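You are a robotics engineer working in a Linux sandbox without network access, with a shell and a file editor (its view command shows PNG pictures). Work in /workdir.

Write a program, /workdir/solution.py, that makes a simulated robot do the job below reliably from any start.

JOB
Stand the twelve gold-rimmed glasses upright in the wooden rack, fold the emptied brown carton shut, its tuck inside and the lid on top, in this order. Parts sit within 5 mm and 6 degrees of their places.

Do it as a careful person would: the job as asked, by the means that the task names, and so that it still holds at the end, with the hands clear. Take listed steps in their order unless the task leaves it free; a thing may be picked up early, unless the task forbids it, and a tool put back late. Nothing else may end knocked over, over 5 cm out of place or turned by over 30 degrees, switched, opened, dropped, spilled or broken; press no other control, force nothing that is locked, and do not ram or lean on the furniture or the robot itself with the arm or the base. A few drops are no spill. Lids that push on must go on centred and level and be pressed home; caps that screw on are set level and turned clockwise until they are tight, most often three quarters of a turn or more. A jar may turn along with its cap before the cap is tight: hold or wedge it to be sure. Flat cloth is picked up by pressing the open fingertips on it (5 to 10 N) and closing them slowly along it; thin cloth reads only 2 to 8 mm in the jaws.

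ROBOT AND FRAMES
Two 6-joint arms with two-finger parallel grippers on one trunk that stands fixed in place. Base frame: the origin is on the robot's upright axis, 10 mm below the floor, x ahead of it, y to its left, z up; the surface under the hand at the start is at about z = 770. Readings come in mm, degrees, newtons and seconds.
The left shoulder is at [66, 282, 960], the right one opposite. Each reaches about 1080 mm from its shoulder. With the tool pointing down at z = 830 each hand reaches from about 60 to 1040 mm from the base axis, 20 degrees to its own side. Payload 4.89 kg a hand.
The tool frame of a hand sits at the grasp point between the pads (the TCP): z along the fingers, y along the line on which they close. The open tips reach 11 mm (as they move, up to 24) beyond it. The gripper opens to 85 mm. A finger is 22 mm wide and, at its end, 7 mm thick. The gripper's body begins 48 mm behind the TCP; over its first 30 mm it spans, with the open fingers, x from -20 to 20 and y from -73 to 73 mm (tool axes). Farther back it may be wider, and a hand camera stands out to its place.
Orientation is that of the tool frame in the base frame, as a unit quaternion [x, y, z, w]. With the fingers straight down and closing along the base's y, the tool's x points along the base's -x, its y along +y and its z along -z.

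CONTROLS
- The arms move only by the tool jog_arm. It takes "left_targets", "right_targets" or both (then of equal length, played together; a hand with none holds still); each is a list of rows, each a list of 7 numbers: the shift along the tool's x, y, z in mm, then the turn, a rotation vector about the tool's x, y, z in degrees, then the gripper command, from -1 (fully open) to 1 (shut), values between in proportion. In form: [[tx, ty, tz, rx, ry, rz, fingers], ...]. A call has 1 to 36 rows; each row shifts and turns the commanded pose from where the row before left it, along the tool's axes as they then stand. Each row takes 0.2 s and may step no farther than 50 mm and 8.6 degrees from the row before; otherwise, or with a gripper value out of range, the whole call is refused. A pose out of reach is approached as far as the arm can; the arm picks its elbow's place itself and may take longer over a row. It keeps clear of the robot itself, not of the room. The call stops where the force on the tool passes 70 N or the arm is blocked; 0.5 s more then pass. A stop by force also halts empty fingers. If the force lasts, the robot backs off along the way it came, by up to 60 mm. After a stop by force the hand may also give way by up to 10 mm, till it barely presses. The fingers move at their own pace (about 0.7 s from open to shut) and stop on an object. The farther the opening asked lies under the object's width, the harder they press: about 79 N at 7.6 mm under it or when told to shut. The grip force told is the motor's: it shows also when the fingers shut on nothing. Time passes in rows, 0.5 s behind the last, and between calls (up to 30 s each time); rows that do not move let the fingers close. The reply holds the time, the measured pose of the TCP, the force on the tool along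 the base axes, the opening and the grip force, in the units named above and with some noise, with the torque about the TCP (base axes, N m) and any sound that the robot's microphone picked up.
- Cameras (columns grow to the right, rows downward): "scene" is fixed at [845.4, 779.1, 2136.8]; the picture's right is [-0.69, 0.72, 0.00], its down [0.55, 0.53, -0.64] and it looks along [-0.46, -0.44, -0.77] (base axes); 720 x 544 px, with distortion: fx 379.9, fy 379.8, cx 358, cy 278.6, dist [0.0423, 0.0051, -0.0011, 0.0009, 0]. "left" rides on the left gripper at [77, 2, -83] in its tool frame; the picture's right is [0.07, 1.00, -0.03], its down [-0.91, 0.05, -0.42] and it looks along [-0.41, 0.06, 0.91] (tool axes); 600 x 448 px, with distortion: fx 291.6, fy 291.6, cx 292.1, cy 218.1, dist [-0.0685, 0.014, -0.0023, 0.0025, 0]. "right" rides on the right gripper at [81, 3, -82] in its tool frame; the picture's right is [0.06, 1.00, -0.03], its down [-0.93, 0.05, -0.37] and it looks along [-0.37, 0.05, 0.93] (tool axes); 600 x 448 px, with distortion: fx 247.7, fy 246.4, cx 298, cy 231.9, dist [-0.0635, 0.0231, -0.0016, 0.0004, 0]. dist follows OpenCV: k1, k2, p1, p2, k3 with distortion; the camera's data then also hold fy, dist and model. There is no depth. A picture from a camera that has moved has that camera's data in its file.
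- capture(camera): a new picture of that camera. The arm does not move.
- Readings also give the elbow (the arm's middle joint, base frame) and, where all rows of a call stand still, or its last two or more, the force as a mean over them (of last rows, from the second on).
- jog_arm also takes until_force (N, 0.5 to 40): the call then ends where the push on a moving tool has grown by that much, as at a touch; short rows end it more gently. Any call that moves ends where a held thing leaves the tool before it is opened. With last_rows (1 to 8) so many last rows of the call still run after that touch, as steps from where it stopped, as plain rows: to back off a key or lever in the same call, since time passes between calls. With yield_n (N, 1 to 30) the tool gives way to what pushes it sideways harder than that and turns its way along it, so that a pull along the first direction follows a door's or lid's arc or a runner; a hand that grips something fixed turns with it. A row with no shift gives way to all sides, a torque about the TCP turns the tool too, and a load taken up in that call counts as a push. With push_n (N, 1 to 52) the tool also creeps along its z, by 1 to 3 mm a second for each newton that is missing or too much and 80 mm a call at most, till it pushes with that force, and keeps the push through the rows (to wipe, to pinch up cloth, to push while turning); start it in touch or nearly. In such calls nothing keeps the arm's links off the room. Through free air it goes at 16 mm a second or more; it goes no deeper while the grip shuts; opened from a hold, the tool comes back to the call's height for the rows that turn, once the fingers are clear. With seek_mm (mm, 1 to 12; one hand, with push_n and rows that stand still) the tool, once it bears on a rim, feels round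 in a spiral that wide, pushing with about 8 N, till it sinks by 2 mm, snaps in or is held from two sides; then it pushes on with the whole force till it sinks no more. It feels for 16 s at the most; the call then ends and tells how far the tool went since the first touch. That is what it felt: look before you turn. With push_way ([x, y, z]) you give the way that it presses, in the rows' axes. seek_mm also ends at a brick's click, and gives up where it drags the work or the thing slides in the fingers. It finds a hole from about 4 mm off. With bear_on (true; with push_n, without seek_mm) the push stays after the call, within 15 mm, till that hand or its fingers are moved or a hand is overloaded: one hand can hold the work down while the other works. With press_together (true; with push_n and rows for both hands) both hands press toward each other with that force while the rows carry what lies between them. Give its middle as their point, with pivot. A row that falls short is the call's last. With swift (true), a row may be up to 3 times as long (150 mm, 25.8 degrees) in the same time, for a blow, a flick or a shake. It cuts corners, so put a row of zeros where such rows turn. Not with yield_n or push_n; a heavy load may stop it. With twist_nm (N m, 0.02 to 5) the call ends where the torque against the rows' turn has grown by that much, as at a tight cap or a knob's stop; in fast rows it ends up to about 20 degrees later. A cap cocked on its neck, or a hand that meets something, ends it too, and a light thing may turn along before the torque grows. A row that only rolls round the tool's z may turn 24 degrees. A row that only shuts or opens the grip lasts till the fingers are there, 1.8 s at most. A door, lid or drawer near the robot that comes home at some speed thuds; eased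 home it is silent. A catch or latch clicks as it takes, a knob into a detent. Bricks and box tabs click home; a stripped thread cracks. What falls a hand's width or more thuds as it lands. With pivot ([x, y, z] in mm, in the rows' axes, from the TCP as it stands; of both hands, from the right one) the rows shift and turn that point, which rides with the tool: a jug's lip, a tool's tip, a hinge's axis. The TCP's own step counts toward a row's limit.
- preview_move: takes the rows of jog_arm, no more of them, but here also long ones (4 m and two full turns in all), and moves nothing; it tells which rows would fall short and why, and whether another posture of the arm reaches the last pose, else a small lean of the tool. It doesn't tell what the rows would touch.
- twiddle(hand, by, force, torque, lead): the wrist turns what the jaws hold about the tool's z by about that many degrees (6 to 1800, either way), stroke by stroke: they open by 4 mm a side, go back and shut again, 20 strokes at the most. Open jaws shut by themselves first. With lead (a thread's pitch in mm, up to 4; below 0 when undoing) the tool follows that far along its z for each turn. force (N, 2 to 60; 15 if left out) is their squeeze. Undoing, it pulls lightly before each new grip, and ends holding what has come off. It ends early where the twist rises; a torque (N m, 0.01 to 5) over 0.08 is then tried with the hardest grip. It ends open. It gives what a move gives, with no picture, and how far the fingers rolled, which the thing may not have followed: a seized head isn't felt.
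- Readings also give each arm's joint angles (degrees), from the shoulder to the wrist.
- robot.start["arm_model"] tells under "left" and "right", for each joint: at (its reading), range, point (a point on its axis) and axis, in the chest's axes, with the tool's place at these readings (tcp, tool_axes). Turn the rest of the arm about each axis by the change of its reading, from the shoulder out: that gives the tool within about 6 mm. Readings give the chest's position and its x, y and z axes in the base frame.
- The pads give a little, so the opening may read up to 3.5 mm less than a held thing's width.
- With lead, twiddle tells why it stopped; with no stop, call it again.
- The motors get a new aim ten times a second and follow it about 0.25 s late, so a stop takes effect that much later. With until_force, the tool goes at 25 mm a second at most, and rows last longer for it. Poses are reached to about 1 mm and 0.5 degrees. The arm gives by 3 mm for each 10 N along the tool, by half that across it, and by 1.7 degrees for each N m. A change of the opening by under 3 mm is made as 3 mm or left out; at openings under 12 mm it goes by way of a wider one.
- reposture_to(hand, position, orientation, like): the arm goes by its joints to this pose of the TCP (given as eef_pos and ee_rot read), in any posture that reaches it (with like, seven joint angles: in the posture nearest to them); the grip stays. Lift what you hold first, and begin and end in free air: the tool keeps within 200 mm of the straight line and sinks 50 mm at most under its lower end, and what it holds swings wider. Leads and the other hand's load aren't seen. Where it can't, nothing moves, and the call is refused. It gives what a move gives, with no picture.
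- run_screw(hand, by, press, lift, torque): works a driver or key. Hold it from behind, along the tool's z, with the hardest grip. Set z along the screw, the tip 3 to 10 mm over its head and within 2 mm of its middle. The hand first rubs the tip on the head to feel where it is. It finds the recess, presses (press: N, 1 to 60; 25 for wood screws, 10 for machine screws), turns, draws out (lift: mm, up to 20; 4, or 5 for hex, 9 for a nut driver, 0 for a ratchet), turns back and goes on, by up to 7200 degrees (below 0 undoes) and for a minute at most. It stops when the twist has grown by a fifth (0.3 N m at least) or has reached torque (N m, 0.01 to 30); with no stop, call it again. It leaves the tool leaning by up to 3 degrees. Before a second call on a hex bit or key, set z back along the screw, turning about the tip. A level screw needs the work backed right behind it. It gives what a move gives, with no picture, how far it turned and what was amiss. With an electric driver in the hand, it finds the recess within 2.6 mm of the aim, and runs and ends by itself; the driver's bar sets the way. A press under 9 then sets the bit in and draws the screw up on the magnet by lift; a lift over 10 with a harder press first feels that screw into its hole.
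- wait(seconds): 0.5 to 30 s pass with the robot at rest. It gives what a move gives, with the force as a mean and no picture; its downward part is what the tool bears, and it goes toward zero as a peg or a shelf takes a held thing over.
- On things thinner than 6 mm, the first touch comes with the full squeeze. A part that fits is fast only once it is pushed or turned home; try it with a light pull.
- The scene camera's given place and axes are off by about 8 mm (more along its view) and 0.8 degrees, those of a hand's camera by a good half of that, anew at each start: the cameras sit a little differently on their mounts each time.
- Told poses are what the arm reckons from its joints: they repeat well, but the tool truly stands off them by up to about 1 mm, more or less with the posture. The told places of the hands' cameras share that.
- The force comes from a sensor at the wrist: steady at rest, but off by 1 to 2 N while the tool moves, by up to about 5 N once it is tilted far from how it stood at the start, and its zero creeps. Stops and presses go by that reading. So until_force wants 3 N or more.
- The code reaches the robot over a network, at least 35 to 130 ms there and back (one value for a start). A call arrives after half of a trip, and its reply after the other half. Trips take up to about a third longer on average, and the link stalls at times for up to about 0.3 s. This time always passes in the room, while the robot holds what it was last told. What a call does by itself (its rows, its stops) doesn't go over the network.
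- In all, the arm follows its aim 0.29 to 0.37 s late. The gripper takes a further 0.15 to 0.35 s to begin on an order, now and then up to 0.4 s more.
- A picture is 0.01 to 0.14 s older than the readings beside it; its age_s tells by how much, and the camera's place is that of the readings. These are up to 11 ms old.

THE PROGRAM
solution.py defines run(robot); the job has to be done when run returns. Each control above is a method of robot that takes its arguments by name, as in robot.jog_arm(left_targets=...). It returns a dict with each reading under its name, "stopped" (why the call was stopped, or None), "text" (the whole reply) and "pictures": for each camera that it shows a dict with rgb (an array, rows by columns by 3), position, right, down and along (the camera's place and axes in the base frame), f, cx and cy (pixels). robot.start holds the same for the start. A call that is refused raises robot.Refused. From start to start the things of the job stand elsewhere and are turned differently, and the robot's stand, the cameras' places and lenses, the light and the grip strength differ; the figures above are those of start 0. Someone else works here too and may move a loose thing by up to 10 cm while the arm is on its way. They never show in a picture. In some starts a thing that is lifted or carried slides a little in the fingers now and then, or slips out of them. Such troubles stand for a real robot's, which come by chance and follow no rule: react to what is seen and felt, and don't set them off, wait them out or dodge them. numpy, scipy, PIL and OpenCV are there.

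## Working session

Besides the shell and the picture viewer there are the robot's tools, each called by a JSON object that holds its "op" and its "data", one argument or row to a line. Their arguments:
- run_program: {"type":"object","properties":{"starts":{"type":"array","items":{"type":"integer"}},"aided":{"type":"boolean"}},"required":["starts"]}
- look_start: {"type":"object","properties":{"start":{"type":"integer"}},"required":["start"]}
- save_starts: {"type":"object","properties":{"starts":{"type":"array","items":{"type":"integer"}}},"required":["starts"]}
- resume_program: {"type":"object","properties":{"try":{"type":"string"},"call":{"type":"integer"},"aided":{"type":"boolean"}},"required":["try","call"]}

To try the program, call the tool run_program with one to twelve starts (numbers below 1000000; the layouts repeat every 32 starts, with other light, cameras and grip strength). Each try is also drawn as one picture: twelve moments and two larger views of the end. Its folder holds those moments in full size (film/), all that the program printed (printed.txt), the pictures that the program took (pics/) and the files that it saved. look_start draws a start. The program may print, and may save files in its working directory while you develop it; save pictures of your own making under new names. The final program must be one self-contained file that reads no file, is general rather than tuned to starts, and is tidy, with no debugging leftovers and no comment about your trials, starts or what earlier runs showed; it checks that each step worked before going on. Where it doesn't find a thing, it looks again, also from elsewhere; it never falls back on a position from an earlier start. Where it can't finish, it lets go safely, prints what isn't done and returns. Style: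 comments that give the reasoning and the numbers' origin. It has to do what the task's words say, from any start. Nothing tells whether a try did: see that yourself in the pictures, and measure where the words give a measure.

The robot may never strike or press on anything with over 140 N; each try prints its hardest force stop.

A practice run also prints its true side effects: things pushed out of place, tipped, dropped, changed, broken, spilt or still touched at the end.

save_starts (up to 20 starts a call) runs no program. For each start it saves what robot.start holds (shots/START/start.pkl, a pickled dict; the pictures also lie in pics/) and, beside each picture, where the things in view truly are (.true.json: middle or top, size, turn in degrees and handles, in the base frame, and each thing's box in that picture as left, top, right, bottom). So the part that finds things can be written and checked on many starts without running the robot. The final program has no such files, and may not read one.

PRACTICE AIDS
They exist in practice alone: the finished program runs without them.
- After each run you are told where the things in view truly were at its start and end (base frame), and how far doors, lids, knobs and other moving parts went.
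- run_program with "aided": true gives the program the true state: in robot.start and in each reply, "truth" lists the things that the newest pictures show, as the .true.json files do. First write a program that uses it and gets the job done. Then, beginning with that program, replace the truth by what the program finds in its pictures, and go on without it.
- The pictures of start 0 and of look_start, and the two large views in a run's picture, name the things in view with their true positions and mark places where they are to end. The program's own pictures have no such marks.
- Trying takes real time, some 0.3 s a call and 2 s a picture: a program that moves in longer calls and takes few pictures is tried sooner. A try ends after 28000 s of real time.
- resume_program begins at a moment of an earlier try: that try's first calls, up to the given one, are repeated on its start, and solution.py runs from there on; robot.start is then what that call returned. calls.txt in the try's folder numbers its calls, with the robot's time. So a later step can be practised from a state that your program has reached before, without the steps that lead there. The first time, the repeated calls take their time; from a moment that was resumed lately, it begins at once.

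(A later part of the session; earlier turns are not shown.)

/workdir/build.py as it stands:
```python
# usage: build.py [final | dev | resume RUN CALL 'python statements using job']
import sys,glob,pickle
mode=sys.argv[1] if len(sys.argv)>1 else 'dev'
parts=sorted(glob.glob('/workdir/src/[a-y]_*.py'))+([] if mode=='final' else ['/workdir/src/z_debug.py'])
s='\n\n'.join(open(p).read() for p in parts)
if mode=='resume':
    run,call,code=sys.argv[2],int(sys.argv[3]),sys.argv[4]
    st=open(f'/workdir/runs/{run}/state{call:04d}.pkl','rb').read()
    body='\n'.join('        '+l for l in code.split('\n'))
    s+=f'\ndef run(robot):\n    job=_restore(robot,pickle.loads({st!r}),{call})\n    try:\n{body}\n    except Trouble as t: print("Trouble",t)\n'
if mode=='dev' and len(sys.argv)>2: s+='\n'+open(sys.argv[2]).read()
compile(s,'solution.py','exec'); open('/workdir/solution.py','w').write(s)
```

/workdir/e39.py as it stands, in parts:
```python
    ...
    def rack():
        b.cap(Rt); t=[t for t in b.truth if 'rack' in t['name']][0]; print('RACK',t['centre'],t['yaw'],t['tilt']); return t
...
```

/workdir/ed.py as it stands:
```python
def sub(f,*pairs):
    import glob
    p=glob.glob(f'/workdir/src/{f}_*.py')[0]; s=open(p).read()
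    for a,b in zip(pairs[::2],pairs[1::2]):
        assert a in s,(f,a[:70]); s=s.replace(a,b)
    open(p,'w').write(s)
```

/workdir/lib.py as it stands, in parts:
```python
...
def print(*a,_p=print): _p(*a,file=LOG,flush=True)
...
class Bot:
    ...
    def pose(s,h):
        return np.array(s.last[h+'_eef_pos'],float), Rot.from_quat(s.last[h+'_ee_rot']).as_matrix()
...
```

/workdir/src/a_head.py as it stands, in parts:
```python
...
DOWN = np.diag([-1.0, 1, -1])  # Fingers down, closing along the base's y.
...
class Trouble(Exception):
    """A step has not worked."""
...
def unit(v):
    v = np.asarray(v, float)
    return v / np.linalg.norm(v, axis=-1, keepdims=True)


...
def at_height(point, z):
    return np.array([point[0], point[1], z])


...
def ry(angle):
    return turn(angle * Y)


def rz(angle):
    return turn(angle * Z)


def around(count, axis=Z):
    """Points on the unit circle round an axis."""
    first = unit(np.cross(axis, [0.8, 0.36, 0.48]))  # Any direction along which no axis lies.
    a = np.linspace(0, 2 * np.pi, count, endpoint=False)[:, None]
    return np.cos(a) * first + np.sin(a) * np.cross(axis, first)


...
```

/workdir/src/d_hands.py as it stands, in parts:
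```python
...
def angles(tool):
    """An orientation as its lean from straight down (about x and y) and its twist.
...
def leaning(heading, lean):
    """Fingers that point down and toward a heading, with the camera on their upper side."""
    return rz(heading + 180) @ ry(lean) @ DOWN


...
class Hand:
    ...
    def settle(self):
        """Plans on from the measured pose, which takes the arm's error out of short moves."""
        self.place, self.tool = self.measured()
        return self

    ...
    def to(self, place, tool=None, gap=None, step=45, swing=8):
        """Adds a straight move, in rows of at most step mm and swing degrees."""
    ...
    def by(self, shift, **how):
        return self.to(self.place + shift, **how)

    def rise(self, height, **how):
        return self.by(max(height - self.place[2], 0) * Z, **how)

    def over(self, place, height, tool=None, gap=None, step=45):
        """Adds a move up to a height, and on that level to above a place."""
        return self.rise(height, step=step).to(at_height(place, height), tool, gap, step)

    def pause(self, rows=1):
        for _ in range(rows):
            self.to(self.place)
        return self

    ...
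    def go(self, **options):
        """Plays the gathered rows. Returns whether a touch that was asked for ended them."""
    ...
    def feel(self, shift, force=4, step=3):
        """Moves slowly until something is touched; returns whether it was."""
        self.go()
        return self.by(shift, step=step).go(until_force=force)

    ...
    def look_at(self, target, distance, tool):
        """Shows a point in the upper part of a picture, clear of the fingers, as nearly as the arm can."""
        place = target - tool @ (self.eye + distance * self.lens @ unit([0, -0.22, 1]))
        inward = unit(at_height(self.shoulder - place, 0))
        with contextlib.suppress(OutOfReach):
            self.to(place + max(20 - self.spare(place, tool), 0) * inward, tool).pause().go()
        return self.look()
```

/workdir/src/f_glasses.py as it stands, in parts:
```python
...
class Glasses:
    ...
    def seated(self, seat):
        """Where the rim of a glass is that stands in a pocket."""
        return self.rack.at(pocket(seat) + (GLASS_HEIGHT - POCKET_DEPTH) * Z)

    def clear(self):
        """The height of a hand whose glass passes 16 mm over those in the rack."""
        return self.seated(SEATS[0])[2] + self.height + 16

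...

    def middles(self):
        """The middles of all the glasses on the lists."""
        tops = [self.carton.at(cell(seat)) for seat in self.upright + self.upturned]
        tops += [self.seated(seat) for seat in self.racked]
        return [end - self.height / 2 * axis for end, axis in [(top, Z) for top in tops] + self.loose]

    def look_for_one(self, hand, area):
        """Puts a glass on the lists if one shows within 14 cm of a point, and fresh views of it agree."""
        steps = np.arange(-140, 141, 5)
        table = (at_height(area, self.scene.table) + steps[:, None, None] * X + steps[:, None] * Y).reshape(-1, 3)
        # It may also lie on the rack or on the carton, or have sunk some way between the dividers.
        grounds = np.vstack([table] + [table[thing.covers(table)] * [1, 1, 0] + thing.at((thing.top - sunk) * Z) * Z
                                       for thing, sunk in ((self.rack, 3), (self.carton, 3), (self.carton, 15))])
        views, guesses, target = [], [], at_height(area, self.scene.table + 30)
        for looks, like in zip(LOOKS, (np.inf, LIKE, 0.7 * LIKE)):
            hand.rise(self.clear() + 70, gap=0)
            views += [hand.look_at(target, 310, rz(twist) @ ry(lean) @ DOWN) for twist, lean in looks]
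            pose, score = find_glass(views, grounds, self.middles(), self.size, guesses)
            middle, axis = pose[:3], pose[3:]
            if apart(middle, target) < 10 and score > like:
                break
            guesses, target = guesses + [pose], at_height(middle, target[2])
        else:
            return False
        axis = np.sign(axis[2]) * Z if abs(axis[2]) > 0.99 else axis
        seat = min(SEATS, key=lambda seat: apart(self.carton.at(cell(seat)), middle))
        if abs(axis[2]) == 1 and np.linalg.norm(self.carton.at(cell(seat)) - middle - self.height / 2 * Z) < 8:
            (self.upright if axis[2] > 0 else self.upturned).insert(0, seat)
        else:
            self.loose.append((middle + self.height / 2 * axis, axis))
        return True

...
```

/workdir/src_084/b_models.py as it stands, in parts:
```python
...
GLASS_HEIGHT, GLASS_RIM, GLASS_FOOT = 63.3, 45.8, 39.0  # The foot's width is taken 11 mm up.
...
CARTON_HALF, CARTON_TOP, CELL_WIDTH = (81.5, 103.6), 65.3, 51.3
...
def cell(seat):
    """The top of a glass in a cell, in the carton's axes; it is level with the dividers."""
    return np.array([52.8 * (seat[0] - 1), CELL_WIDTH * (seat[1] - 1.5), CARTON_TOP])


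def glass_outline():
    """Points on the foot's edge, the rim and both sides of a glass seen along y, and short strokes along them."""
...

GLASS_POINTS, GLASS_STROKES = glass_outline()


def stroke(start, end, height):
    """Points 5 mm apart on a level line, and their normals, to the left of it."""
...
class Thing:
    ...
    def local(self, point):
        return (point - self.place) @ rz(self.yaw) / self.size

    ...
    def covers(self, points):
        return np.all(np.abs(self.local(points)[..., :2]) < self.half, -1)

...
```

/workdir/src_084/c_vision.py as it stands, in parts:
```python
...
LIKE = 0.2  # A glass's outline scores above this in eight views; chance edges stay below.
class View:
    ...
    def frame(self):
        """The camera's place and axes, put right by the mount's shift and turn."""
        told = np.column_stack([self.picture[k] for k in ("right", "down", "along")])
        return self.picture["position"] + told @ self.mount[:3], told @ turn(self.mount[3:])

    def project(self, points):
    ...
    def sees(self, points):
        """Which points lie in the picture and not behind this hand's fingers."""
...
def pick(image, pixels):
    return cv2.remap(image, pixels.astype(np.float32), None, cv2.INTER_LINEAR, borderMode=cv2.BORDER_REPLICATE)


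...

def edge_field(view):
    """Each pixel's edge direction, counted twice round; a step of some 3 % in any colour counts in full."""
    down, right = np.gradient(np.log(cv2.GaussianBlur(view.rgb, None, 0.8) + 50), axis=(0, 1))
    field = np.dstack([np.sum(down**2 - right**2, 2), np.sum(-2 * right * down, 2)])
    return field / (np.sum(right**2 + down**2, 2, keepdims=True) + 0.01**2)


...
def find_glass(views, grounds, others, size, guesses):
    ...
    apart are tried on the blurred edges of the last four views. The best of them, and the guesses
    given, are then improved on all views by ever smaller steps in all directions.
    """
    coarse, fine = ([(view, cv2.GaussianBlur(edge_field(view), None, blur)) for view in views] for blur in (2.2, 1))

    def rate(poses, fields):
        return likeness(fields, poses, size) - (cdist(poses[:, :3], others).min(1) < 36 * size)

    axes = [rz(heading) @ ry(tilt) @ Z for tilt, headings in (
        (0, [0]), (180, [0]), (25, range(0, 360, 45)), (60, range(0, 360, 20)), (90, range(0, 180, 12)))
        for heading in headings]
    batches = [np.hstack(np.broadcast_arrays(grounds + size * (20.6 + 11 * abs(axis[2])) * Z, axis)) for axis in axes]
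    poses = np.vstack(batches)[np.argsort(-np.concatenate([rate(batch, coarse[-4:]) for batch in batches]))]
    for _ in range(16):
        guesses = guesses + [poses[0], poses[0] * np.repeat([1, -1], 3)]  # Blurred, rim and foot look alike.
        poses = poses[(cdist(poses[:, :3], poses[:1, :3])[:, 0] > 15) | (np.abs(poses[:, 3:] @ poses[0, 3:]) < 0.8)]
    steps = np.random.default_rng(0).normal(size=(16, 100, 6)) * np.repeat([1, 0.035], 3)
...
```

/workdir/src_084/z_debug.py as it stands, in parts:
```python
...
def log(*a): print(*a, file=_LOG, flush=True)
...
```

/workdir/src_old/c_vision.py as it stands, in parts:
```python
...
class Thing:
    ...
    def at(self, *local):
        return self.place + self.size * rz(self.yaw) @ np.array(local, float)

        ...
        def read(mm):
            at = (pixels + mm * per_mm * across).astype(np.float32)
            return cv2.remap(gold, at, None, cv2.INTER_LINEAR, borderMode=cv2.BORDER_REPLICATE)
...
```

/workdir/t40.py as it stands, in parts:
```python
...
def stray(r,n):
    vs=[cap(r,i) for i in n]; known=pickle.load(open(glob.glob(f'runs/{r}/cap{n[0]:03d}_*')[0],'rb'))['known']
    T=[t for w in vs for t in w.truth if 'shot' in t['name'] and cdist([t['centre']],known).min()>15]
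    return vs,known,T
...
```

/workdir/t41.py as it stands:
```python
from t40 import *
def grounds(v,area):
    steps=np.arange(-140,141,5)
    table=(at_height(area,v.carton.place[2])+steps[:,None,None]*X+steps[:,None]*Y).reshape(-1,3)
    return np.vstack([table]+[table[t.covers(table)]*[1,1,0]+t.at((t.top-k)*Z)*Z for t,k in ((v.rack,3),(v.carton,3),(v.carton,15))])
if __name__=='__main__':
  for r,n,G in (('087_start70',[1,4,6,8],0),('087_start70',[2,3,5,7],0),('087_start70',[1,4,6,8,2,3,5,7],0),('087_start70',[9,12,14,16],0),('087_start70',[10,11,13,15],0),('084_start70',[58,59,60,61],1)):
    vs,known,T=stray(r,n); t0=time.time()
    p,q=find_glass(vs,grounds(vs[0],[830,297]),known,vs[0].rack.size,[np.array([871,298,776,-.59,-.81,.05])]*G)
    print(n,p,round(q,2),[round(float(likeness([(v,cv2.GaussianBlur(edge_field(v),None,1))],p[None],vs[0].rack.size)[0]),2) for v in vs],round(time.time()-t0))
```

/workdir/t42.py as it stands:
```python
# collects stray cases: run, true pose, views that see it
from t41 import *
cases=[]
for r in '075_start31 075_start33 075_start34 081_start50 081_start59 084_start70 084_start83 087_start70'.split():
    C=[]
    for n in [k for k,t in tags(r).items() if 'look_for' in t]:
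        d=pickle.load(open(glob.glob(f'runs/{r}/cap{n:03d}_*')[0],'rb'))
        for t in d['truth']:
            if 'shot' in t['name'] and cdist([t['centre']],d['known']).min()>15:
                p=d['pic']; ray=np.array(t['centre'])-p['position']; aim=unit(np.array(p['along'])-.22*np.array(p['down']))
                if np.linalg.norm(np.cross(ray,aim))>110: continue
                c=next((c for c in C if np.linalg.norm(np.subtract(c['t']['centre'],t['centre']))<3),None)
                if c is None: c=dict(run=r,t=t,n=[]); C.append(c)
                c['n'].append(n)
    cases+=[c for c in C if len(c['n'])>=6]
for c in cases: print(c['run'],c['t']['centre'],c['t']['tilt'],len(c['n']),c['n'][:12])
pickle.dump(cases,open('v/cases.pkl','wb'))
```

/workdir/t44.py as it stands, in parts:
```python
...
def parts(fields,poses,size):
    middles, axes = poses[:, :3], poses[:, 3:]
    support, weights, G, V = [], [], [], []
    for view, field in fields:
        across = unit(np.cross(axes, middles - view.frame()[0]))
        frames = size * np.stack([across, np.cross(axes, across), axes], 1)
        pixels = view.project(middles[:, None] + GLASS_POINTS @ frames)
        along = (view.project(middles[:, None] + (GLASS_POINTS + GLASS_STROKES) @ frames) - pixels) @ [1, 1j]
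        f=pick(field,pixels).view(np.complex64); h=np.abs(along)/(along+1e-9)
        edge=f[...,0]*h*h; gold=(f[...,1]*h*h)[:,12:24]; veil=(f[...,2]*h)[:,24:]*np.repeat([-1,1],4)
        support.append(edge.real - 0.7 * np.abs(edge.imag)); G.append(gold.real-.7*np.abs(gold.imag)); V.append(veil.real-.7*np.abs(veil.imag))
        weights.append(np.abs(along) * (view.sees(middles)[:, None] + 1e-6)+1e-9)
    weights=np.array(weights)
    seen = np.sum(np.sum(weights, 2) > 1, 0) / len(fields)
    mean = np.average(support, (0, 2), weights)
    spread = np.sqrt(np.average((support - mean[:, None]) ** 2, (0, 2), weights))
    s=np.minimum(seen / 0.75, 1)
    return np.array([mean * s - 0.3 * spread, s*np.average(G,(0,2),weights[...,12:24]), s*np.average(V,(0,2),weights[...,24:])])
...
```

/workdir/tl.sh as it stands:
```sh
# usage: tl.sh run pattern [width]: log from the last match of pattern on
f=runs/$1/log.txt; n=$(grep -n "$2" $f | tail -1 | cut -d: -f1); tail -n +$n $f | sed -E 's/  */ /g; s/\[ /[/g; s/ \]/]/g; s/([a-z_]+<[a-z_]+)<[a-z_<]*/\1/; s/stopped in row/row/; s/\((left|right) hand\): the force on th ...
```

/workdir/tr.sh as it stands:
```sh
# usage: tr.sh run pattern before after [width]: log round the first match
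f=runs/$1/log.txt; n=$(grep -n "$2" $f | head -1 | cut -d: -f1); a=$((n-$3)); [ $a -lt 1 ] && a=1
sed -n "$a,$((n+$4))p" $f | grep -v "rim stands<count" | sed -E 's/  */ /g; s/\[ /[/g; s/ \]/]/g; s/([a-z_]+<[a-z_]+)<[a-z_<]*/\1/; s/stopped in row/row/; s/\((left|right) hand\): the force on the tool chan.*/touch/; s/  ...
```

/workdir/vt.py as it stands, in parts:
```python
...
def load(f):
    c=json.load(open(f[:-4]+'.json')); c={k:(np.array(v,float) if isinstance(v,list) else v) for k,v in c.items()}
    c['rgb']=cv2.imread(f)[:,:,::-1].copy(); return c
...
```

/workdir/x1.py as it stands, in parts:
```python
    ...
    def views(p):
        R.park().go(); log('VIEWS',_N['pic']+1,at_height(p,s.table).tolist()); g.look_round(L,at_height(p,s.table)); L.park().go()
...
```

```bash
cd /workdir && sed -i 's/np.repeat(\[-1,1\],4)/np.repeat([1,-1],4)/' t44.py; (python3 t44.py 1,1,.5 0 > /tmp/a0 2>&1 &  python3 t44.py 1,1,.5 1 > /tmp/a1 2>&1; wait); cat /tmp/a0 /tmp/a1
```

```text
start31 117 | d  1 t117 q0.89 [0.2  0.45 0.48] | d  1 t116 q0.81 [0.19 0.43 0.36] | d132 t 89 q0.16 [-0.03  0.01  0.35]
start31  38 | d  2 t 39 q0.70 [ 0.25  0.6  -0.29] | d  2 t 38 q0.62 [ 0.23  0.59 -0.39] | d116 t 68 q0.24 [-0.06  0.21  0.19]
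start33  86 | d  2 t 86 q1.00 [0.21 0.44 0.7 ] | d  2 t 86 q0.86 [0.15 0.47 0.47] | d178 t111 q0.31 [-0.11  0.44 -0.05]
start33   0 | d  3 t  1 q0.71 [0.36 0.29 0.11] | d  3 t  1 q0.72 [0.33 0.36 0.07] | d104 t 76 q-0.02 [-0.11  0.18 -0.18]
start34 122 | d  1 t122 q0.87 [0.24 0.38 0.49] | d  1 t122 q0.87 [0.29 0.39 0.39] | d180 t 63 q0.42 [0.04 0.3  0.16]
start59 180 | d 88 t 99 q0.40 [-0.01  0.24  0.34] | d  1 t179 q0.39 [ 0.36  0.15 -0.24] | d 82 t 80 q0.24 [-0.01  0.09  0.31]
start83  58 | d  2 t 59 q0.57 [ 0.06  0.56 -0.1 ] | d  2 t 58 q0.54 [ 0.08  0.52 -0.11] | d174 t 57 q0.18 [-0.08  0.31 -0.08]
start31  86 | d  2 t 85 q1.02 [0.3  0.33 0.77] | d  3 t 84 q0.89 [0.25 0.31 0.66] | d 73 t 79 q0.21 [-0.12  0.19  0.27]
start33 119 | d  2 t118 q0.91 [0.27 0.36 0.57] | d  2 t119 q0.84 [0.22 0.37 0.5 ] | d125 t 59 q0.20 [-0.1   0.2   0.19]
start33  86 | d  1 t 85 q0.93 [0.28 0.35 0.6 ] | d  1 t 85 q0.86 [0.23 0.37 0.52] | d 63 t 95 q0.24 [-0.13  0.38 -0.03]
start33 180 | d  1 t179 q0.62 [ 0.44  0.22 -0.09] | d  2 t180 q0.60 [ 0.43  0.24 -0.13] | d 74 t 81 q0.21 [-0.01  0.1   0.25]
start50   0 | d 69 t  1 q0.98 [0.38 0.5  0.2 ] | d 68 t  2 q0.86 [0.39 0.44 0.07] | d 68 t  2 q0.86 [0.38 0.44 0.07]
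start70  87 | d  2 t 85 q0.37 [-0.04  0.24  0.35] | d  1 t 85 q0.26 [-0.07  0.15  0.37] | d143 t 52 q0.08 [ 0.08  0.01 -0.01]
start70  87 | d  6 t 94 q0.62 [0.   0.3  0.62] | d  3 t 85 q0.54 [0.03 0.25 0.5 ] | d165 t 56 q0.25 [0.03 0.16 0.1 ]
```

```bash
cd /workdir && cat > /tmp/e.py <<'EOF'
from ed import sub
import re
s=open('src/c_vision.py').read()
a=s.index('def edge_field'); b=s.index('    axes = [rz(heading)')
s=s[:a]+'''def cues(view, rims):
    """Three directions for each pixel, as complex numbers: of any edge, of a gold line, and of a step to bluer.

    Gold holds less blue than all else, and clear glass adds some to card and wood. Steps of 3 % count
    in full. Edges and lines have no sense, so they are counted twice round. Known rims are left out.
    """
    down, right = np.gradient(np.log(cv2.GaussianBlur(view.rgb, None, 0.8) + 50), axis=(0, 1))
    edge = np.sum((down - 1j * right) ** 2, 2) / (np.sum(down**2 + right**2, 2) + 0.01**2)
    y, x = np.gradient(np.log(cv2.GaussianBlur(view.rgb, None, 1.2) + 8) @ np.float32([0, -1, 1]))
    (yy, xy), (_, xx) = np.gradient(y), np.gradient(x)
    golden = cv2.polylines(np.uint8(xx + yy > 0), np.int32(view.project(rims).round()), True, 0, 6)
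    line, step = (f * np.abs(f) / (np.abs(f) ** 2 + 0.014**2) for f in ((yy - xx - 2j * xy) * golden, y - 1j * x))
    return np.dstack([edge, line, step]).astype(np.complex64).view(np.float32)


def likeness(fields, poses, size):
    """How well the cues of some views follow a glass's outline, for rows of its middle and axis."""
    middles, axes = poses[:, :3], poses[:, 3:]
    support, weights = [], []
    for view, field in fields:
        across = unit(np.cross(axes, middles - view.frame()[0]))
        frames = size * np.stack([across, np.cross(axes, across), axes], 1)
        pixels = view.project(middles[:, None] + GLASS_POINTS @ frames)
        along = (view.project(middles[:, None] + (GLASS_POINTS + GLASS_STROKES) @ frames) - pixels) @ [1, 1j]
        back = along.conj() / (np.abs(along) + 1e-9)
        edge, line, step = np.moveaxis(pick(field, pixels).view(np.complex64) * GLASS_CUES, -1, 0)
        fit = ((edge + line) * back + step) * back
        support.append(fit.real - 0.7 * np.abs(fit.imag))
        weights.append(np.abs(along) * view.sees(middles)[:, None] + 1e-6)
    seen = np.mean(np.sum(weights, 2) > 1, 0)
    return np.average(support, (0, 2), weights) * np.minimum(seen / 0.75, 1)


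def find_glass(views, grounds, others, size, guesses):
    """The likeliest glass on any of some points, clear of the other glasses' poses: its pose and likeness.

    Poses some 15 degrees apart are tried on the blurred cues of the last four views. The best of them,
    and the guesses given, are then improved on all views by ever smaller steps in all directions.
    """
    rims = np.array([pose[:3] + size * (30 * pose[3:] + 22 * around(24, pose[3:])) for pose in others])
    coarse, fine = ([(view, cv2.GaussianBlur(cues(view, rims), None, blur)) for view in views] for blur in (2.2, 1))

    def rate(poses, fields):
        return likeness(fields, poses, size) - (cdist(poses[:, :3], others[:, :3]).min(1) < 36 * size)

'''+s[b:]
open('src/c_vision.py','w').write(s)
sub('b','''GLASS_POINTS, GLASS_STROKES = glass_outline()
''','''GLASS_POINTS, GLASS_STROKES = glass_outline()
# What an edge, a gold line and a step to bluer count for on the foot, the rim and the two sides.
GLASS_CUES = np.repeat(np.float32([[1, 0, 0], [1, 2, 0], [1, 0, 1.2], [1, 0, -1.2]]), [12, 12, 4, 4], 0)
''')
sub('f','''    def middles(self):
        """The middles of all the glasses on the lists."""
        tops = [self.carton.at(cell(seat)) for seat in self.upright + self.upturned]
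        tops += [self.seated(seat) for seat in self.racked]
        return [end - self.height / 2 * axis for end, axis in [(top, Z) for top in tops] + self.loose]
''','''    def poses(self):
        """Middle and axis of all the glasses on the lists."""
        known = self.loose + [(self.seated(seat), Z) for seat in self.racked]
        known += [(self.carton.at(cell(seat)), Z) for seat in self.upright]
        known += [(self.carton.at(cell(seat)) - self.height * Z, -Z) for seat in self.upturned]
        return np.array([np.r_[rim - self.height / 2 * axis, axis] for rim, axis in known])
''','self.middles()','self.poses()')
sub('z','.middles()','.poses()')
EOF
PYTHONPATH=. python3 /tmp/e.py; sed -i 's/cdist(\[t\[.centre.\]\],known)/cdist([t["centre"]],np.array(known)[:,:3])/' t40.py; sed -i "s/,d\['known'\])/,np.array(d['known'])[:,:3])/" t42.py
cat > t45.py <<'EOF'
import os; os.environ['OMP_NUM_THREADS']=os.environ['OPENBLAS_NUM_THREADS']='1'
import dv
from t41 import *
cv2.setNumThreads(1)
cases=pickle.load(open('v/cases.pkl','rb'))
if len(sys.argv)>2: exec(sys.argv[2])
for c in cases[int(sys.argv[1])::2]:
    vs,known,T=stray(c['run'],c['n'][:8]); p0=np.array(c['t']['centre']); g=grounds(vs[0],p0+[-40,0,0]); size=vs[0].rack.size; o=f"{c['run'][-7:]} {c['t']['tilt']:3}"; G=[]
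    known=[np.r_[k,Z][:6] for k in known]+[np.r_[t['centre'],Z] for t in T if np.linalg.norm(t['centre']-p0)>20]
    for m in (4,8,9):
        t0=time.time(); p,q=find_glass(vs[:m],g,np.array(known+G*(m==9)),size,G); G=[p]
        o+=f" | d{np.linalg.norm(p[:3]-p0):3.0f} t{np.degrees(np.arccos(p[5])):3.0f} q{q:.2f}"
    print(o,p[:3].round(),round(time.time()-t0),flush=True)
EOF
(python3 t45.py 0 > /tmp/a0 2>&1 &  python3 t45.py 1 > /tmp/a1 2>&1; wait); cat /tmp/a0 /tmp/a1
```

```text
start31 117 | d  1 t118 q0.85 | d  1 t116 q0.77 | d152 t 85 q0.34 [537. 197. 757.] 9
start31  38 | d  2 t 38 q0.82 | d  2 t 37 q0.76 | d116 t 68 q0.37 [ 755. -143.  772.] 8
start33  86 | d  2 t 85 q1.00 | d  2 t 85 q0.88 | d175 t112 q0.35 [327. -31. 779.] 6
start33   0 | d  3 t  1 q0.82 | d  2 t  0 q0.85 | d125 t 70 q0.19 [ 563. -184.  759.] 7
start34 122 | d  1 t122 q0.85 | d  1 t122 q0.87 | d174 t 61 q0.46 [634. 122. 758.] 9
start59 180 | d  1 t179 q0.64 | d  1 t179 q0.61 | d 82 t 80 q0.38 [608.  72. 755.] 7
start83  58 | d  2 t 58 q0.61 | d  1 t 58 q0.57 | d114 t 92 q0.33 [ 713. -270.  764.] 7
start31  86 | d  2 t 84 q1.04 | d  3 t 84 q0.95 | d 90 t 98 q0.37 [567. 193. 763.] 7
start33 119 | d  2 t118 q0.88 | d  2 t118 q0.80 | d126 t 59 q0.34 [818.  59. 782.] 9
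start33  86 | d  1 t 85 q0.94 | d  1 t 85 q0.87 | d155 t 76 q0.29 [ 568. -189.  777.] 7
start33 180 | d  1 t179 q0.75 | d  1 t180 q0.73 | d 76 t 84 q0.37 [753. 349. 761.] 7
start50   0 | d  3 t  1 q0.93 | d  2 t  1 q0.89 | d 90 t 70 q0.24 [ 581. -283.  767.] 6
start70  87 | d  2 t 87 q0.54 | d  1 t 87 q0.42 | d149 t 44 q0.21 [985. 394. 784.] 9
start70  87 | d  6 t 94 q0.73 | d  2 t 85 q0.66 | d123 t106 q0.45 [750. 303. 754.] 8
```

```bash
cd /workdir && cat > /tmp/e.py <<'EOF'
from ed import sub
sub('c','''        return likeness(fields, poses, size) - (cdist(poses[:, :3], others[:, :3]).min(1) < 36 * size)
''','''        sunk = poses[:, 2] < grounds[:, 2].min() + size * (16 + 11 * np.abs(poses[:, 5]))
        return likeness(fields, poses, size) - sunk - (cdist(poses[:, :3], others[:, :3]).min(1) < 36 * size)
''')
EOF
PYTHONPATH=. python3 /tmp/e.py; (python3 t45.py 0 > /tmp/a0 2>&1 &  python3 t45.py 1 > /tmp/a1 2>&1; wait); cat /tmp/a0 /tmp/a1
```

```text
start31 117 | d  1 t118 q0.85 | d  1 t116 q0.77 | d177 t 77 q0.30 [764. 318. 830.] 8
start31  38 | d  2 t 38 q0.82 | d  2 t 37 q0.76 | d114 t 67 q0.35 [ 753. -143.  776.] 8
start33  86 | d  2 t 85 q1.00 | d  2 t 85 q0.88 | d182 t112 q0.30 [327. -45. 780.] 6
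start33   0 | d  3 t  1 q0.82 | d  2 t  0 q0.85 | d113 t 75 q0.15 [ 571. -178.  779.] 6
start34 122 | d  1 t122 q0.85 | d  1 t122 q0.87 | d117 t 76 q0.32 [828.  -1. 779.] 8
start59 180 | d  1 t179 q0.64 | d  1 t179 q0.61 | d126 t 63 q0.28 [763.  16. 791.] 7
start83  58 | d  2 t 58 q0.61 | d  1 t 58 q0.57 | d113 t 90 q0.29 [ 712. -270.  769.] 8
start31  86 | d  2 t 84 q1.04 | d  3 t 84 q0.95 | d202 t 47 q0.31 [307.  83. 780.] 6
start33 119 | d  2 t118 q0.88 | d  2 t118 q0.80 | d125 t 58 q0.34 [818.  58. 783.] 8
start33  86 | d  1 t 85 q0.94 | d  1 t 85 q0.87 | d158 t 79 q0.27 [ 568. -192.  778.] 6
start33 180 | d  1 t179 q0.75 | d  1 t180 q0.73 | d161 t 80 q0.30 [696. 462. 784.] 6
start50   0 | d  3 t  1 q0.93 | d  2 t  1 q0.89 | d115 t 77 q0.17 [ 684. -390.  788.] 6
start70  87 | d  2 t 87 q0.54 | d164 t 91 q0.47 | d  1 t 87 q0.42 [872. 299. 776.] 9
start70  87 | d  6 t 94 q0.73 | d  2 t 85 q0.66 | d111 t 93 q0.42 [768. 305. 817.] 9
```

```bash
cd /workdir && cat > /tmp/e.py <<'EOF'
from ed import sub
sub('c',"LIKE = 0.2  # A glass's outline scores above this in eight views; chance edges stay below.","LIKE = 0.55  # A glass's outline scores above this in eight views; chance edges stay below.")
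sub('f','''# Three rounds of views, as the tool's twist and lean; they see a place from up to 37 degrees off plumb.
LOOKS = (((90, -15), (0, -15), (0, 20), (-90, -15)), ((-45, -25), (-45, 25), (45, 25), (45, -25)),
         ((70, 0), (20, -25), (-20, -25), (-70, 0)))
''','''# Three rounds of views from all sides, as the left tool's twist and lean; the right wrist rolls the other way.
LOOKS = (((90, -15), (0, -10), (-90, -15), (-150, -5)), ((-120, 0), (-45, -25), (45, -25), (120, 0)),
         ((70, 0), (20, 20), (-20, -25), (-70, 0)))
''',
'''        for looks, like in zip(LOOKS, (np.inf, LIKE, 0.7 * LIKE)):
            hand.rise(self.clear() + 70, gap=0)
            views += [hand.look_at(target, 310, rz(twist) @ ry(lean) @ DOWN) for twist, lean in looks]
''','''        sense = 1 if hand is self.left else -1
        for looks, like in zip(LOOKS, (np.inf, LIKE, 0.75 * LIKE)):
            hand.rise(self.clear() + 70, gap=0)
            aim = np.maximum(target, [470, -np.inf, 0])  # From any nearer the elbow would be folded up.
            views += [hand.look_at(aim, 310, rz(sense * twist) @ ry(lean) @ DOWN) for twist, lean in looks]
''',
'''    def take_by_side(self, rim, axis):
        """Lifts a lying glass from above with the left hand, 16 mm from its foot."""
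        hand, free = self.left, GLASS_RIM * self.size + 16
        tool = leaning(np.degrees(np.arctan2(-axis[1], -axis[0])), -max(np.degrees(np.arcsin(axis[2])), 0))
        if not -160 < angles(tool)[2] < 120:  # The wrist doesn't roll so far.
            tool = tool @ rz(180)
''','''    @staticmethod
    def astride(axis):
        """The left tool over a lying glass, if the wrist rolls so far with the camera toward the foot."""
        tool = leaning(np.degrees(np.arctan2(-axis[1], -axis[0])), -max(np.degrees(np.arcsin(axis[2])), 0))
        return tool if -160 < angles(tool)[2] < 120 else tool @ rz(180)

    def way_clear(self, middle, on_end):
        """The shift that leaves the open fingers room between a glass and the carton's dividers."""
        u, v, w = self.carton.local(middle)
        beyond = CARTON_HALF[0] + 45
        if w > CARTON_TOP - 20 or abs(v) > CARTON_HALF[1] + 40 or abs(u) > beyond:
            end = u
        elif abs(v) < CARTON_HALF[1] and u > 26:
            end = beyond
        else:
            end = -26 if on_end and self.carton.covers(middle) else -beyond
        return self.carton.at([end, v, w]) - middle

    def drag(self, middle, tool, shift):
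        """Slides a glass along, under half-open fingers that bear on it with 5 N."""
        hand = self.left
        if not hand.over(middle, self.clear(), tool, 18).to(middle + 70 * Z, step=20).feel(-38 * Z):
            raise Trouble("the fingers did not meet a glass")
        hand.pause(3).by(shift, step=4).go(push_n=5)
        hand.settle().by(40 * Z, step=15)

    def take_by_side(self, rim, axis):
        """Lifts a lying glass from above with the left hand, 16 mm from its foot."""
        hand, tool, free = self.left, self.astride(axis), GLASS_RIM * self.size + 16
''',
'''        if axis[2] < -0.95:
            self.left.over(''','''        middle, on_end = rim - self.height / 2 * axis, axis[2] < -0.95
        shift = self.way_clear(middle, on_end)
        if np.linalg.norm(shift) > 10:
            self.drag(middle, self.astride(unit(at_height(shift if on_end else axis, 0))), shift)
            self.look_for_one(self.left, middle + shift)
            return
        if on_end:
            self.left.over(''')
EOF
PYTHONPATH=. python3 /tmp/e.py; python3 build.py resume 084_start70 265 'job.recover()
job.work()'
```

```text
(no output)
```

{"op": "resume_program", "data": {
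  "try": "084_start70",
  "call": 265,
  "aided": true
}}

```text
start 70: the program ran to its end; ended at 872 s after 98 calls; force stops 0; side effects: dozen carton lid is still touched; dozen carton flap is still touched; picture: runs/088_start70/film.png
truly, at the start (base frame, mm): wooden glass rack middle [711.0, -20.0, 761.0], turned -72.0 degrees; gold-rimmed shot glass middle [834.0, 348.0, 787.0], turned -94.0 degrees; gold-rimmed shot glass middle [830.0, 293.0, 787.0], turned -95.0 degrees; gold-rimmed shot glass middle [825.0, 238.0, 787.0], turned -94.0 degrees; gold-rimmed shot glass middle [821.0, 183.0, 787.0], turned -95.0 degrees; gold-rimmed shot glass middle [778.0, 352.0, 787.0], turned -95.0 degrees; gold-rimmed shot glass middle [773.0, 297.0, 787.0], turned -94.0 degrees; gold-rimmed shot glass middle [769.0, 242.0, 787.0], turned -95.0 degrees; gold-rimmed shot glass middle [765.0, 187.0, 787.0], turned -94.0 degrees; gold-rimmed shot glass middle [721.0, 356.0, 787.0], turned -94.0 degrees; gold-rimmed shot glass middle [717.0, 302.0, 787.0], turned -95.0 degrees; gold-rimmed shot glass middle [712.0, 247.0, 787.0], turned -94.0 degrees; gold-rimmed shot glass middle [708.0, 192.0, 787.0], turned -95.0 degrees; brown carton middle [771.0, 270.0, 786.0], turned -94.0 degrees; kitchen scale tare button middle [534.0, 527.0, 770.0], slid to -0.0 (shut 0.0, open 2.0); kitchen scale middle [632.0, 558.0, 760.0], turned -105.0 degrees
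truly, at the end (base frame, mm): wooden glass rack middle [711.0, -20.0, 761.0], turned -72.0 degrees; gold-rimmed shot glass middle [659.0, -73.0, 794.0], turned -96.0 degrees; gold-rimmed shot glass middle [679.0, -137.0, 794.0], turned -128.0 degrees; gold-rimmed shot glass middle [700.0, 11.0, 794.0], turned -95.0 degrees; gold-rimmed shot glass middle [742.0, -114.0, 794.0], turned 75.0 degrees; gold-rimmed shot glass middle [722.0, -50.0, 794.0], turned 69.0 degrees; gold-rimmed shot glass middle [743.0, 95.0, 794.0], turned -96.0 degrees; gold-rimmed shot glass middle [805.0, -94.0, 794.0], turned 69.0 degrees; gold-rimmed shot glass middle [638.0, -10.0, 794.0], turned -95.0 degrees; gold-rimmed shot glass middle [680.0, 75.0, 794.0], turned -95.0 degrees; gold-rimmed shot glass middle [783.0, -29.0, 794.0], turned 72.0 degrees; gold-rimmed shot glass middle [616.0, 54.0, 794.0], turned -94.0 degrees; gold-rimmed shot glass middle [764.0, 35.0, 794.0], turned 72.0 degrees; brown carton middle [602.0, 273.0, 786.0], turned -89.0 degrees; brown carton top flap middle [543.0, 272.0, 824.0], turned to -0.0 degrees (shut 0.0, open 100.0); brown carton slotted tuck middle [571.0, 272.0, 813.0], turned to -0.2 degrees (shut 0.0, open 80.0)
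truly, parts that move: kitchen scale tare button slides from 0 (shut) to 2 (open) mm: -0 at the start, -0 to -0 on the way, -0 at the end; brown carton back wall turns from 0 (shut) to 90 (open) degrees: 90 at the start, 90 to 90 on the way, 90 at the end; brown carton lid turns from 0 (shut) to 100 (open) degrees: 62.2 at the start, 62.2 to 67.5 on the way, 67.5 at the end; brown carton front wall turns from 0 (shut) to 90 (open) degrees: 90 at the start, -0 to 90 on the way, 0.3 at the end; brown carton slotted tuck turns from 0 (shut) to 80 (open) degrees: 40.2 at the start, -1.6 to 40.2 on the way, -0.2 at the end; brown carton top flap turns from 0 (shut) to 100 (open) degrees: 89.1 at the start, -0 to 91.2 on the way, -0 at the end; spare carton top flap turns from 0 (shut) to 100 (open) degrees: -0 at the start, -0 to -0 on the way, -0 at the end
Trouble the lid does not lie flat
```

```bash
cd /workdir && ./tr.sh 088_start70 "== recover" 0 130 170 | grep -v "^ fit\|look<look_at" | head -70
```

```text
== recover () after call 267
c268 l t598 free<free_hands [790.4 317.9 941.8] e [0.1 0.4 -0.1] F [-2.8 -1. 1.3] gap 35.7 
c269 l t602 free<free_hands [499.6 299.9 1000.3] e [-0.4 -0.1 0.3] F [0.2 -0.8 0.3] gap 35.7 
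c270 r t604 free<free_hands [419.8 -319.1 1039.6] e [-0.1 0.1 0.] F [-0.3 -0.6 0.2] gap 57.5 
c271 r t605 free<free_hands [420.6 -320.2 999.7] e [0.6 -0.2 -0.3] F [-0.3 -0.1 1.2] gap 57.5 
c272 r t608 look_at<locate [734.2 -7. 1005.4] e [-1. 0.1 -1.] F [-0.5 0.2 0.8] gap 57.5 
c274 r t611 look_at<locate [713. 7.7 1007.] e [0.8 0.5 0.6] F [-0.1 -0.3 0.5] gap 57.5 
c276 r t616 count_racked<recover [419.3 -320.4 1000.8] e [-0.7 -0.4 0.8] F [-0.4 0.4 0.7] gap 57.5 
c277 l t619 look_at<locate [763.5 271.8 999.9] e [0.1 -0.2 0.8] F [-0.4 0.5 0.3] gap 35.7 
c279 l t622 recover [501.2 300.1 999.5] e [1.2 0.1 -0.5] F [-1.2 0.5 -0.1] gap 35.7 
c280 l t627 look_at<look_for_one [808.4 235.1 990.2] e [0.5 0.5 -0.4] F [0.4 1.6 0.5] gap 0.0 
c282 l t630 look_at<look_for_one [765.4 298.6 995.7] e [-0.8 0.5 0.5] F [-0.3 0.3 0.4] gap 0.0 
c284 l t634 look_at<look_for_one [810.9 358.3 989.8] e [-0.2 -0.1 -0.8] F [-1.1 -1.1 0.4] gap 0.0 
c286 l t636 look_at<look_for_one [831.9 307.3 998.9] e [0.4 -0. 0.7] F [-0.4 -0.1 0.] gap 0.0 
 glass n4 [871. 298.1 776.4] [-56.2 -82.4 6.8] q0.60 true (0, 87)
c288 l t645 look_at<look_for_one [875.2 301.8 998.8] e [0. -0.2 -0.7] F [0. 0.2 -0.3] gap 0.0 
c290 l t649 look_at<look_for_one [803.7 368.8 977.6] e [0.3 0.7 0.9] F [-2. -1.3 0.4] gap 0.0 
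c292 l t652 look_at<look_for_one [801.2 230.1 976.3] e [0.2 -0.3 -0.4] F [-0.8 2. 0.1] gap 0.0 
c294 l t655 look_at<look_for_one [871.7 292.9 999.6] e [-0.6 0.4 0.1] F [-0.6 0.6 -0.6] gap 0.0 
 glass n8 [871.5 298.4 776.5] [-56.8 -82.1 5.] q0.57 true (1, 87)
c296 l t668 recover [499.9 300.1 999.6] e [-0.1 0.1 -0.4] F [-0.2 0.7 0.2] gap 0.0 
== rack_loose () after call 296
c297 l t673 feel<drag [872.4 298.1 847.3] e [0.9 -0.3 0.8] F [-0.9 0.2 0.5] gap 18.0 
c298 l t676 feel<drag [871.7 298.1 820.8] e [0.2 -0.3 12.3] F [-0.6 0.2 1.6] gap 18.0 row 12 touch
c299 l t679 drag<rack_loose [909.1 295.7 819.8] e [-0.3 0.1 -1.] F [-1.4 0.7 4.5] gap 18.0 
c300 l t687 look_at<look_for_one [868.8 242.8 987.5] e [0.5 0.1 -3.1] F [0. 1. -0.1] gap 0.0 
c302 l t690 look_at<look_for_one [865.7 297.4 996.] e [-0.1 -0.2 0.8] F [-0.8 0.5 0.2] gap 0.0 
c304 l t694 look_at<look_for_one [905. 358. 990.5] e [-0.3 -0.2 -0.1] F [-1.5 -0.9 0.9] gap 0.0 
c306 l t696 look_at<look_for_one [875.5 314.2 998.4] e [0.5 0.1 0.2] F [-0.3 -0.4 0.4] gap 0.0 
 glass n4 [909.7 296.6 774.9] [-58.2 -80.7 10.5] q0.96 true (1, 86)
c308 l t704 look_at<look_for_one [890.8 303.8 999.1] e [-0.7 0.2 -0.4] F [-1. 0.3 -0.2] gap 0.0 
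c310 l t708 look_at<look_for_one [842.4 366.4 977.5] e [0.3 -0.2 0.8] F [-2.3 -0.4 -0.2] gap 0.0 
c312 l t711 look_at<look_for_one [839.9 228.6 976.2] e [0.2 -0.3 -0.5] F [0.5 2.2 -0.3] gap 0.0 
c314 l t714 look_at<look_for_one [889.3 294.7 999.1] e [-0.8 0.5 -0.4] F [-0.5 0.1 0.2] gap 0.0 
 glass n8 [909.6 296.5 774.5] [-59. -80.3 8.7] q0.94 true (2, 86)
== rack_loose () after call 315
c316 l t730 feel<take_by_side [923.2 314.2 831.9] e [-0. -0.8 0.2] F [-0.3 0.7 0.1] gap 65.6 
c317 l t733 feel<take_by_side [920.1 310.1 783.] e [-0.5 -1.4 1.1] F [0.1 -0.9 -0.5] gap 65.6 
c318 l t735 grip<take_by_side [920.1 310.1 783.1] e [-0.5 -1.4 1.2] F [0.1 -0.7 -0.4] gap 42.5 
c319 l t741 arrive<hand_over [543. 38.2 864.3] e [0.4 -0.8 2.8] F [-0.1 0. 0.2] gap 42.5 
c320 r t744 look<hand_over [543.2 -67.5 883.9] e [0.3 -0.3 -0.2] F [-0.1 1. 0.6] gap 60.9 
c321 CAP 20 right look<hand_over C[771,271,786]-94/0 stuck=40.2 tflap=89.5
 rim hand_over<turn_into_rack at [542.9 -12.8 858.7] off [0.1 1.2 -1.] tilt [-0.1 -0.1 -2.] q1.00
c322 r t747 grip<hand_over [542.8 -17.5 860.4] e [-0.1 -0.1 -0.4] F [-0.2 0.7 1.2] gap 47.6 
c323 l t748 grip<release [542.5 38.3 864.1] e [-0.5 0.1 -0.2] F [-0.6 -0.7 0.2] gap 65.6 
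c324 l t752 hand_over<turn_into_rack [499.6 300.5 998.5] e [-0.4 0.5 -1.5] F [-0.9 0.1 -0.2] gap 65.6 
c325 r t759 look<approach [680.3 -137.4 916.1] e [0.6 -0.8 0.] F [-0.5 0.7 0.7] gap 47.6 
c326 CAP 21 right look<approach C[771,271,786]-94/0 stuck=40.2 tflap=89.5
c327 r t760 feel<stand_in_rack [679.1 -136.6 915.9] e [-0.2 0.1 -0.2] F [-0.5 0.6 0.2] gap 47.6 
c328 r t764 feel<stand_in_rack [679. -136.3 849.1] e [-0.3 0.4 -0.1] F [-0.5 0.3 0.7] gap 47.6 
c329 r t765 feel<stand_in_rack [679.2 -137.1 848.8] e [-0.1 -0.4 -0.3] F [-0.4 0.7 0.5] gap 47.6 
c330 r t767 feel<stand_in_rack [679.7 -136.6 832.] e [0.4 0.1 9.8] F [-0.6 1. 1.6] gap 47.6 row 8 touch
c331 r t768 grip<release [679.4 -137.4 832.] e [-0.3 -0.8 0.] F [0.1 0.3 1.] gap 57.5 
c332 r t770 look<stand_in_rack [679.3 -137.4 916.6] e [-0.4 -0.8 -0.4] F [-0.7 0.1 0.5] gap 57.5 
c333 CAP 22 right look<stand_in_rack C[771,271,786]-94/0 stuck=40.2 tflap=89.5
 rim stands<stand_in_rack at [679.7 -135.5 827.4] off [-1.3 -2.1 0.] q1.00
c334 r t775 turn_into_rack<rack_loose [419.6 -320.1 999.5] e [-0.4 -0.1 -0.5] F [-0.4 0.4 0.8] gap 57.5 
== fold () after call 334
c335 l t778 look<approach [636.2 333.2 955.1] e [0.2 -0.5 0.4] F [-0.4 -0.5 -0.1] gap 40.5 
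c336 CAP 23 left look<approach C[771,271,786]-94/0 fwall=90.0 stuck=40.2
c337 l t780 arrive<pinch [563. 369.6 813.9] e [0.2 1.5 -0.4] F [0.3 -0.3 0.3] gap 40.5 
c338 l t783 grip<pinch [562.6 367.2 785.8] e [-0.2 -0.9 1.5] F [-0.7 -0.4 3.9] gap 1.7 
c339 l t788 pull<fold [398.6 355. 791.2] e [-0.2 -1. 0.3] F [-0.7 -0.2 0.4] gap 1.7 
== raise_front () after call 339
c340 r t791 look<pin [620.2 195. 967.4] e [-1.9 -0.2 0.1] F [-0.1 0.4 0.9] gap 0.0 
c341 CAP 24 right look<pin C[610,273,786]-90/0 stuck=2.4 tflap=90.6
c342 r t793 bear_down<press [640. 203.9 846.8] e [0.6 0.1 -0.7] F [-0.5 1. 1.3] gap 0.0 
c343 r t795 bear_down<press [640.6 203.9 840.1] e [1.2 0.1 -7.4] F [0.5 0.6 14.7] gap 0.0 
 lowest 61.4
c344 l t798 raise_front<fold [435.1 352.9 854.6] e [1.3 -1.6 0.6] F [5.2 -3.2 -4.] gap 2.0 
```

```bash
cd /workdir && ./tl.sh 088_start70 "== raise_front" 170 | tail -32; ls runs/088_start70/film | tail -4
```

```text
c341 CAP 24 right look<pin C[610,273,786]-90/0 stuck=2.4 tflap=90.6
 fit carton[611.2 272.6 750.9] 0.2 1.072 q0.99 seen0.99
c342 r t793 bear_down<press [640. 203.9 846.8] e [0.6 0.1 -0.7] F [-0.5 1. 1.3] gap 0.0 
c343 r t795 bear_down<press [640.6 203.9 840.1] e [1.2 0.1 -7.4] F [0.5 0.6 14.7] gap 0.0 
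 lowest 61.4
c344 l t798 raise_front<fold [435.1 352.9 854.6] e [1.3 -1.6 0.6] F [5.2 -3.2 -4.] gap 2.0 
c345 r t800 arrive<raise_front [362.3 233.5 903.] e [-0.4 -0.5 -14.1] F [-1.6 0.4 1.1] gap 0.0 
c346 r t802 raise_front<fold [404.1 234.3 805.7] e [0.4 0.1 -0.2] F [-1.9 0.6 1.8] gap 0.0 
c347 l t803 grip<release [433.8 353.6 854.3] e [-0. -0.9 0.3] F [0.3 -1.5 0.3] gap 13.9 
c348 l t805 raise_front<fold [454.4 354.1 882.6] e [-0. -0.4 0.3] F [0.5 -1. 0.2] gap 13.9 
== fold_flap () after call 348
c349 l t807 look<pin [611. 325.8 968.3] e [-0. -0.4 0.4] F [-1.6 -0.4 0.4] gap 0.0 
c350 CAP 25 left look<pin C[605,272,786]-90/0 stuck=-0.2 tflap=88.1 fwall=59.9
 fit carton[605.5 272.1 750.9] 0.4 1.072 q0.95 seen0.75
c351 l t809 bear_down<press [633.8 272.4 847.8] e [0.4 0.1 -0.3] F [-0.7 -0.5 0.8] gap 0.0 
c352 l t810 bear_down<press [633.9 272.4 843.6] e [0.5 0.1 -4.5] F [-2.5 -0.1 14.7] gap 0.0 
 lowest 64.0
c353 r t818 bear_down<press [483.3 233.2 850.1] e [-60.4 3.1 0.9] F [-1.6 0.9 1.4] gap 0.0 
c354 r t826 bear_down<press [514.3 232.6 863.8] e [-29.4 2.5 14.6] F [-1.6 0.9 1.5] gap 0.0 
c355 r t834 bear_down<press [543.7 230.6 849.6] e [0. 0.5 0.4] F [-0.9 1.1 1.3] gap 0.0 
c356 r t836 bear_down<press [544.8 230.5 844.7] e [1.1 0.4 -4.5] F [1.2 1.1 14.3] gap 0.0 thud 
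 lowest 65.8
== fold_lid () after call 356
c357 l t839 arrive<fold_lid [634.4 271.4 983.7] e [1. -0.9 -11.7] F [-1. 0.3 0.2] gap 0.0 
c358 l t842 feel<fold_lid [904.9 354.8 889.1] e [-0.3 0.1 -0.3] F [-0.6 -0.2 1.] gap 0.0 
c359 l t847 feel<fold_lid [905.3 354.6 789.2] e [0.1 -0.1 -0.2] F [-0.8 0.1 1.] gap 0.0 
c360 l t854 bear_down<press [828.5 356.3 888.4] e [237.5 -6.3 32.2] F [12.5 4. 24.3] gap 0.0 
c361 l t862 bear_down<press [703.5 356.6 923.6] e [112.5 -6. 67.4] F [2.2 -2. 30.5] gap 0.0 thud 
c362 l t870 bear_down<press [592.3 362.9 858.] e [1.3 0.3 1.8] F [1.6 -3.5 5.5] gap 0.0 
c363 l t872 bear_down<press [591.8 363.1 857.] e [0.8 0.5 0.8] F [-2.2 -2.9 14.1] gap 0.0 
 lowest 74.3
!! TROUBLE fold_lid Trouble('the lid does not lie flat')
08_788s.png
09_834s.png
10_834s.png
11_872s.png
```

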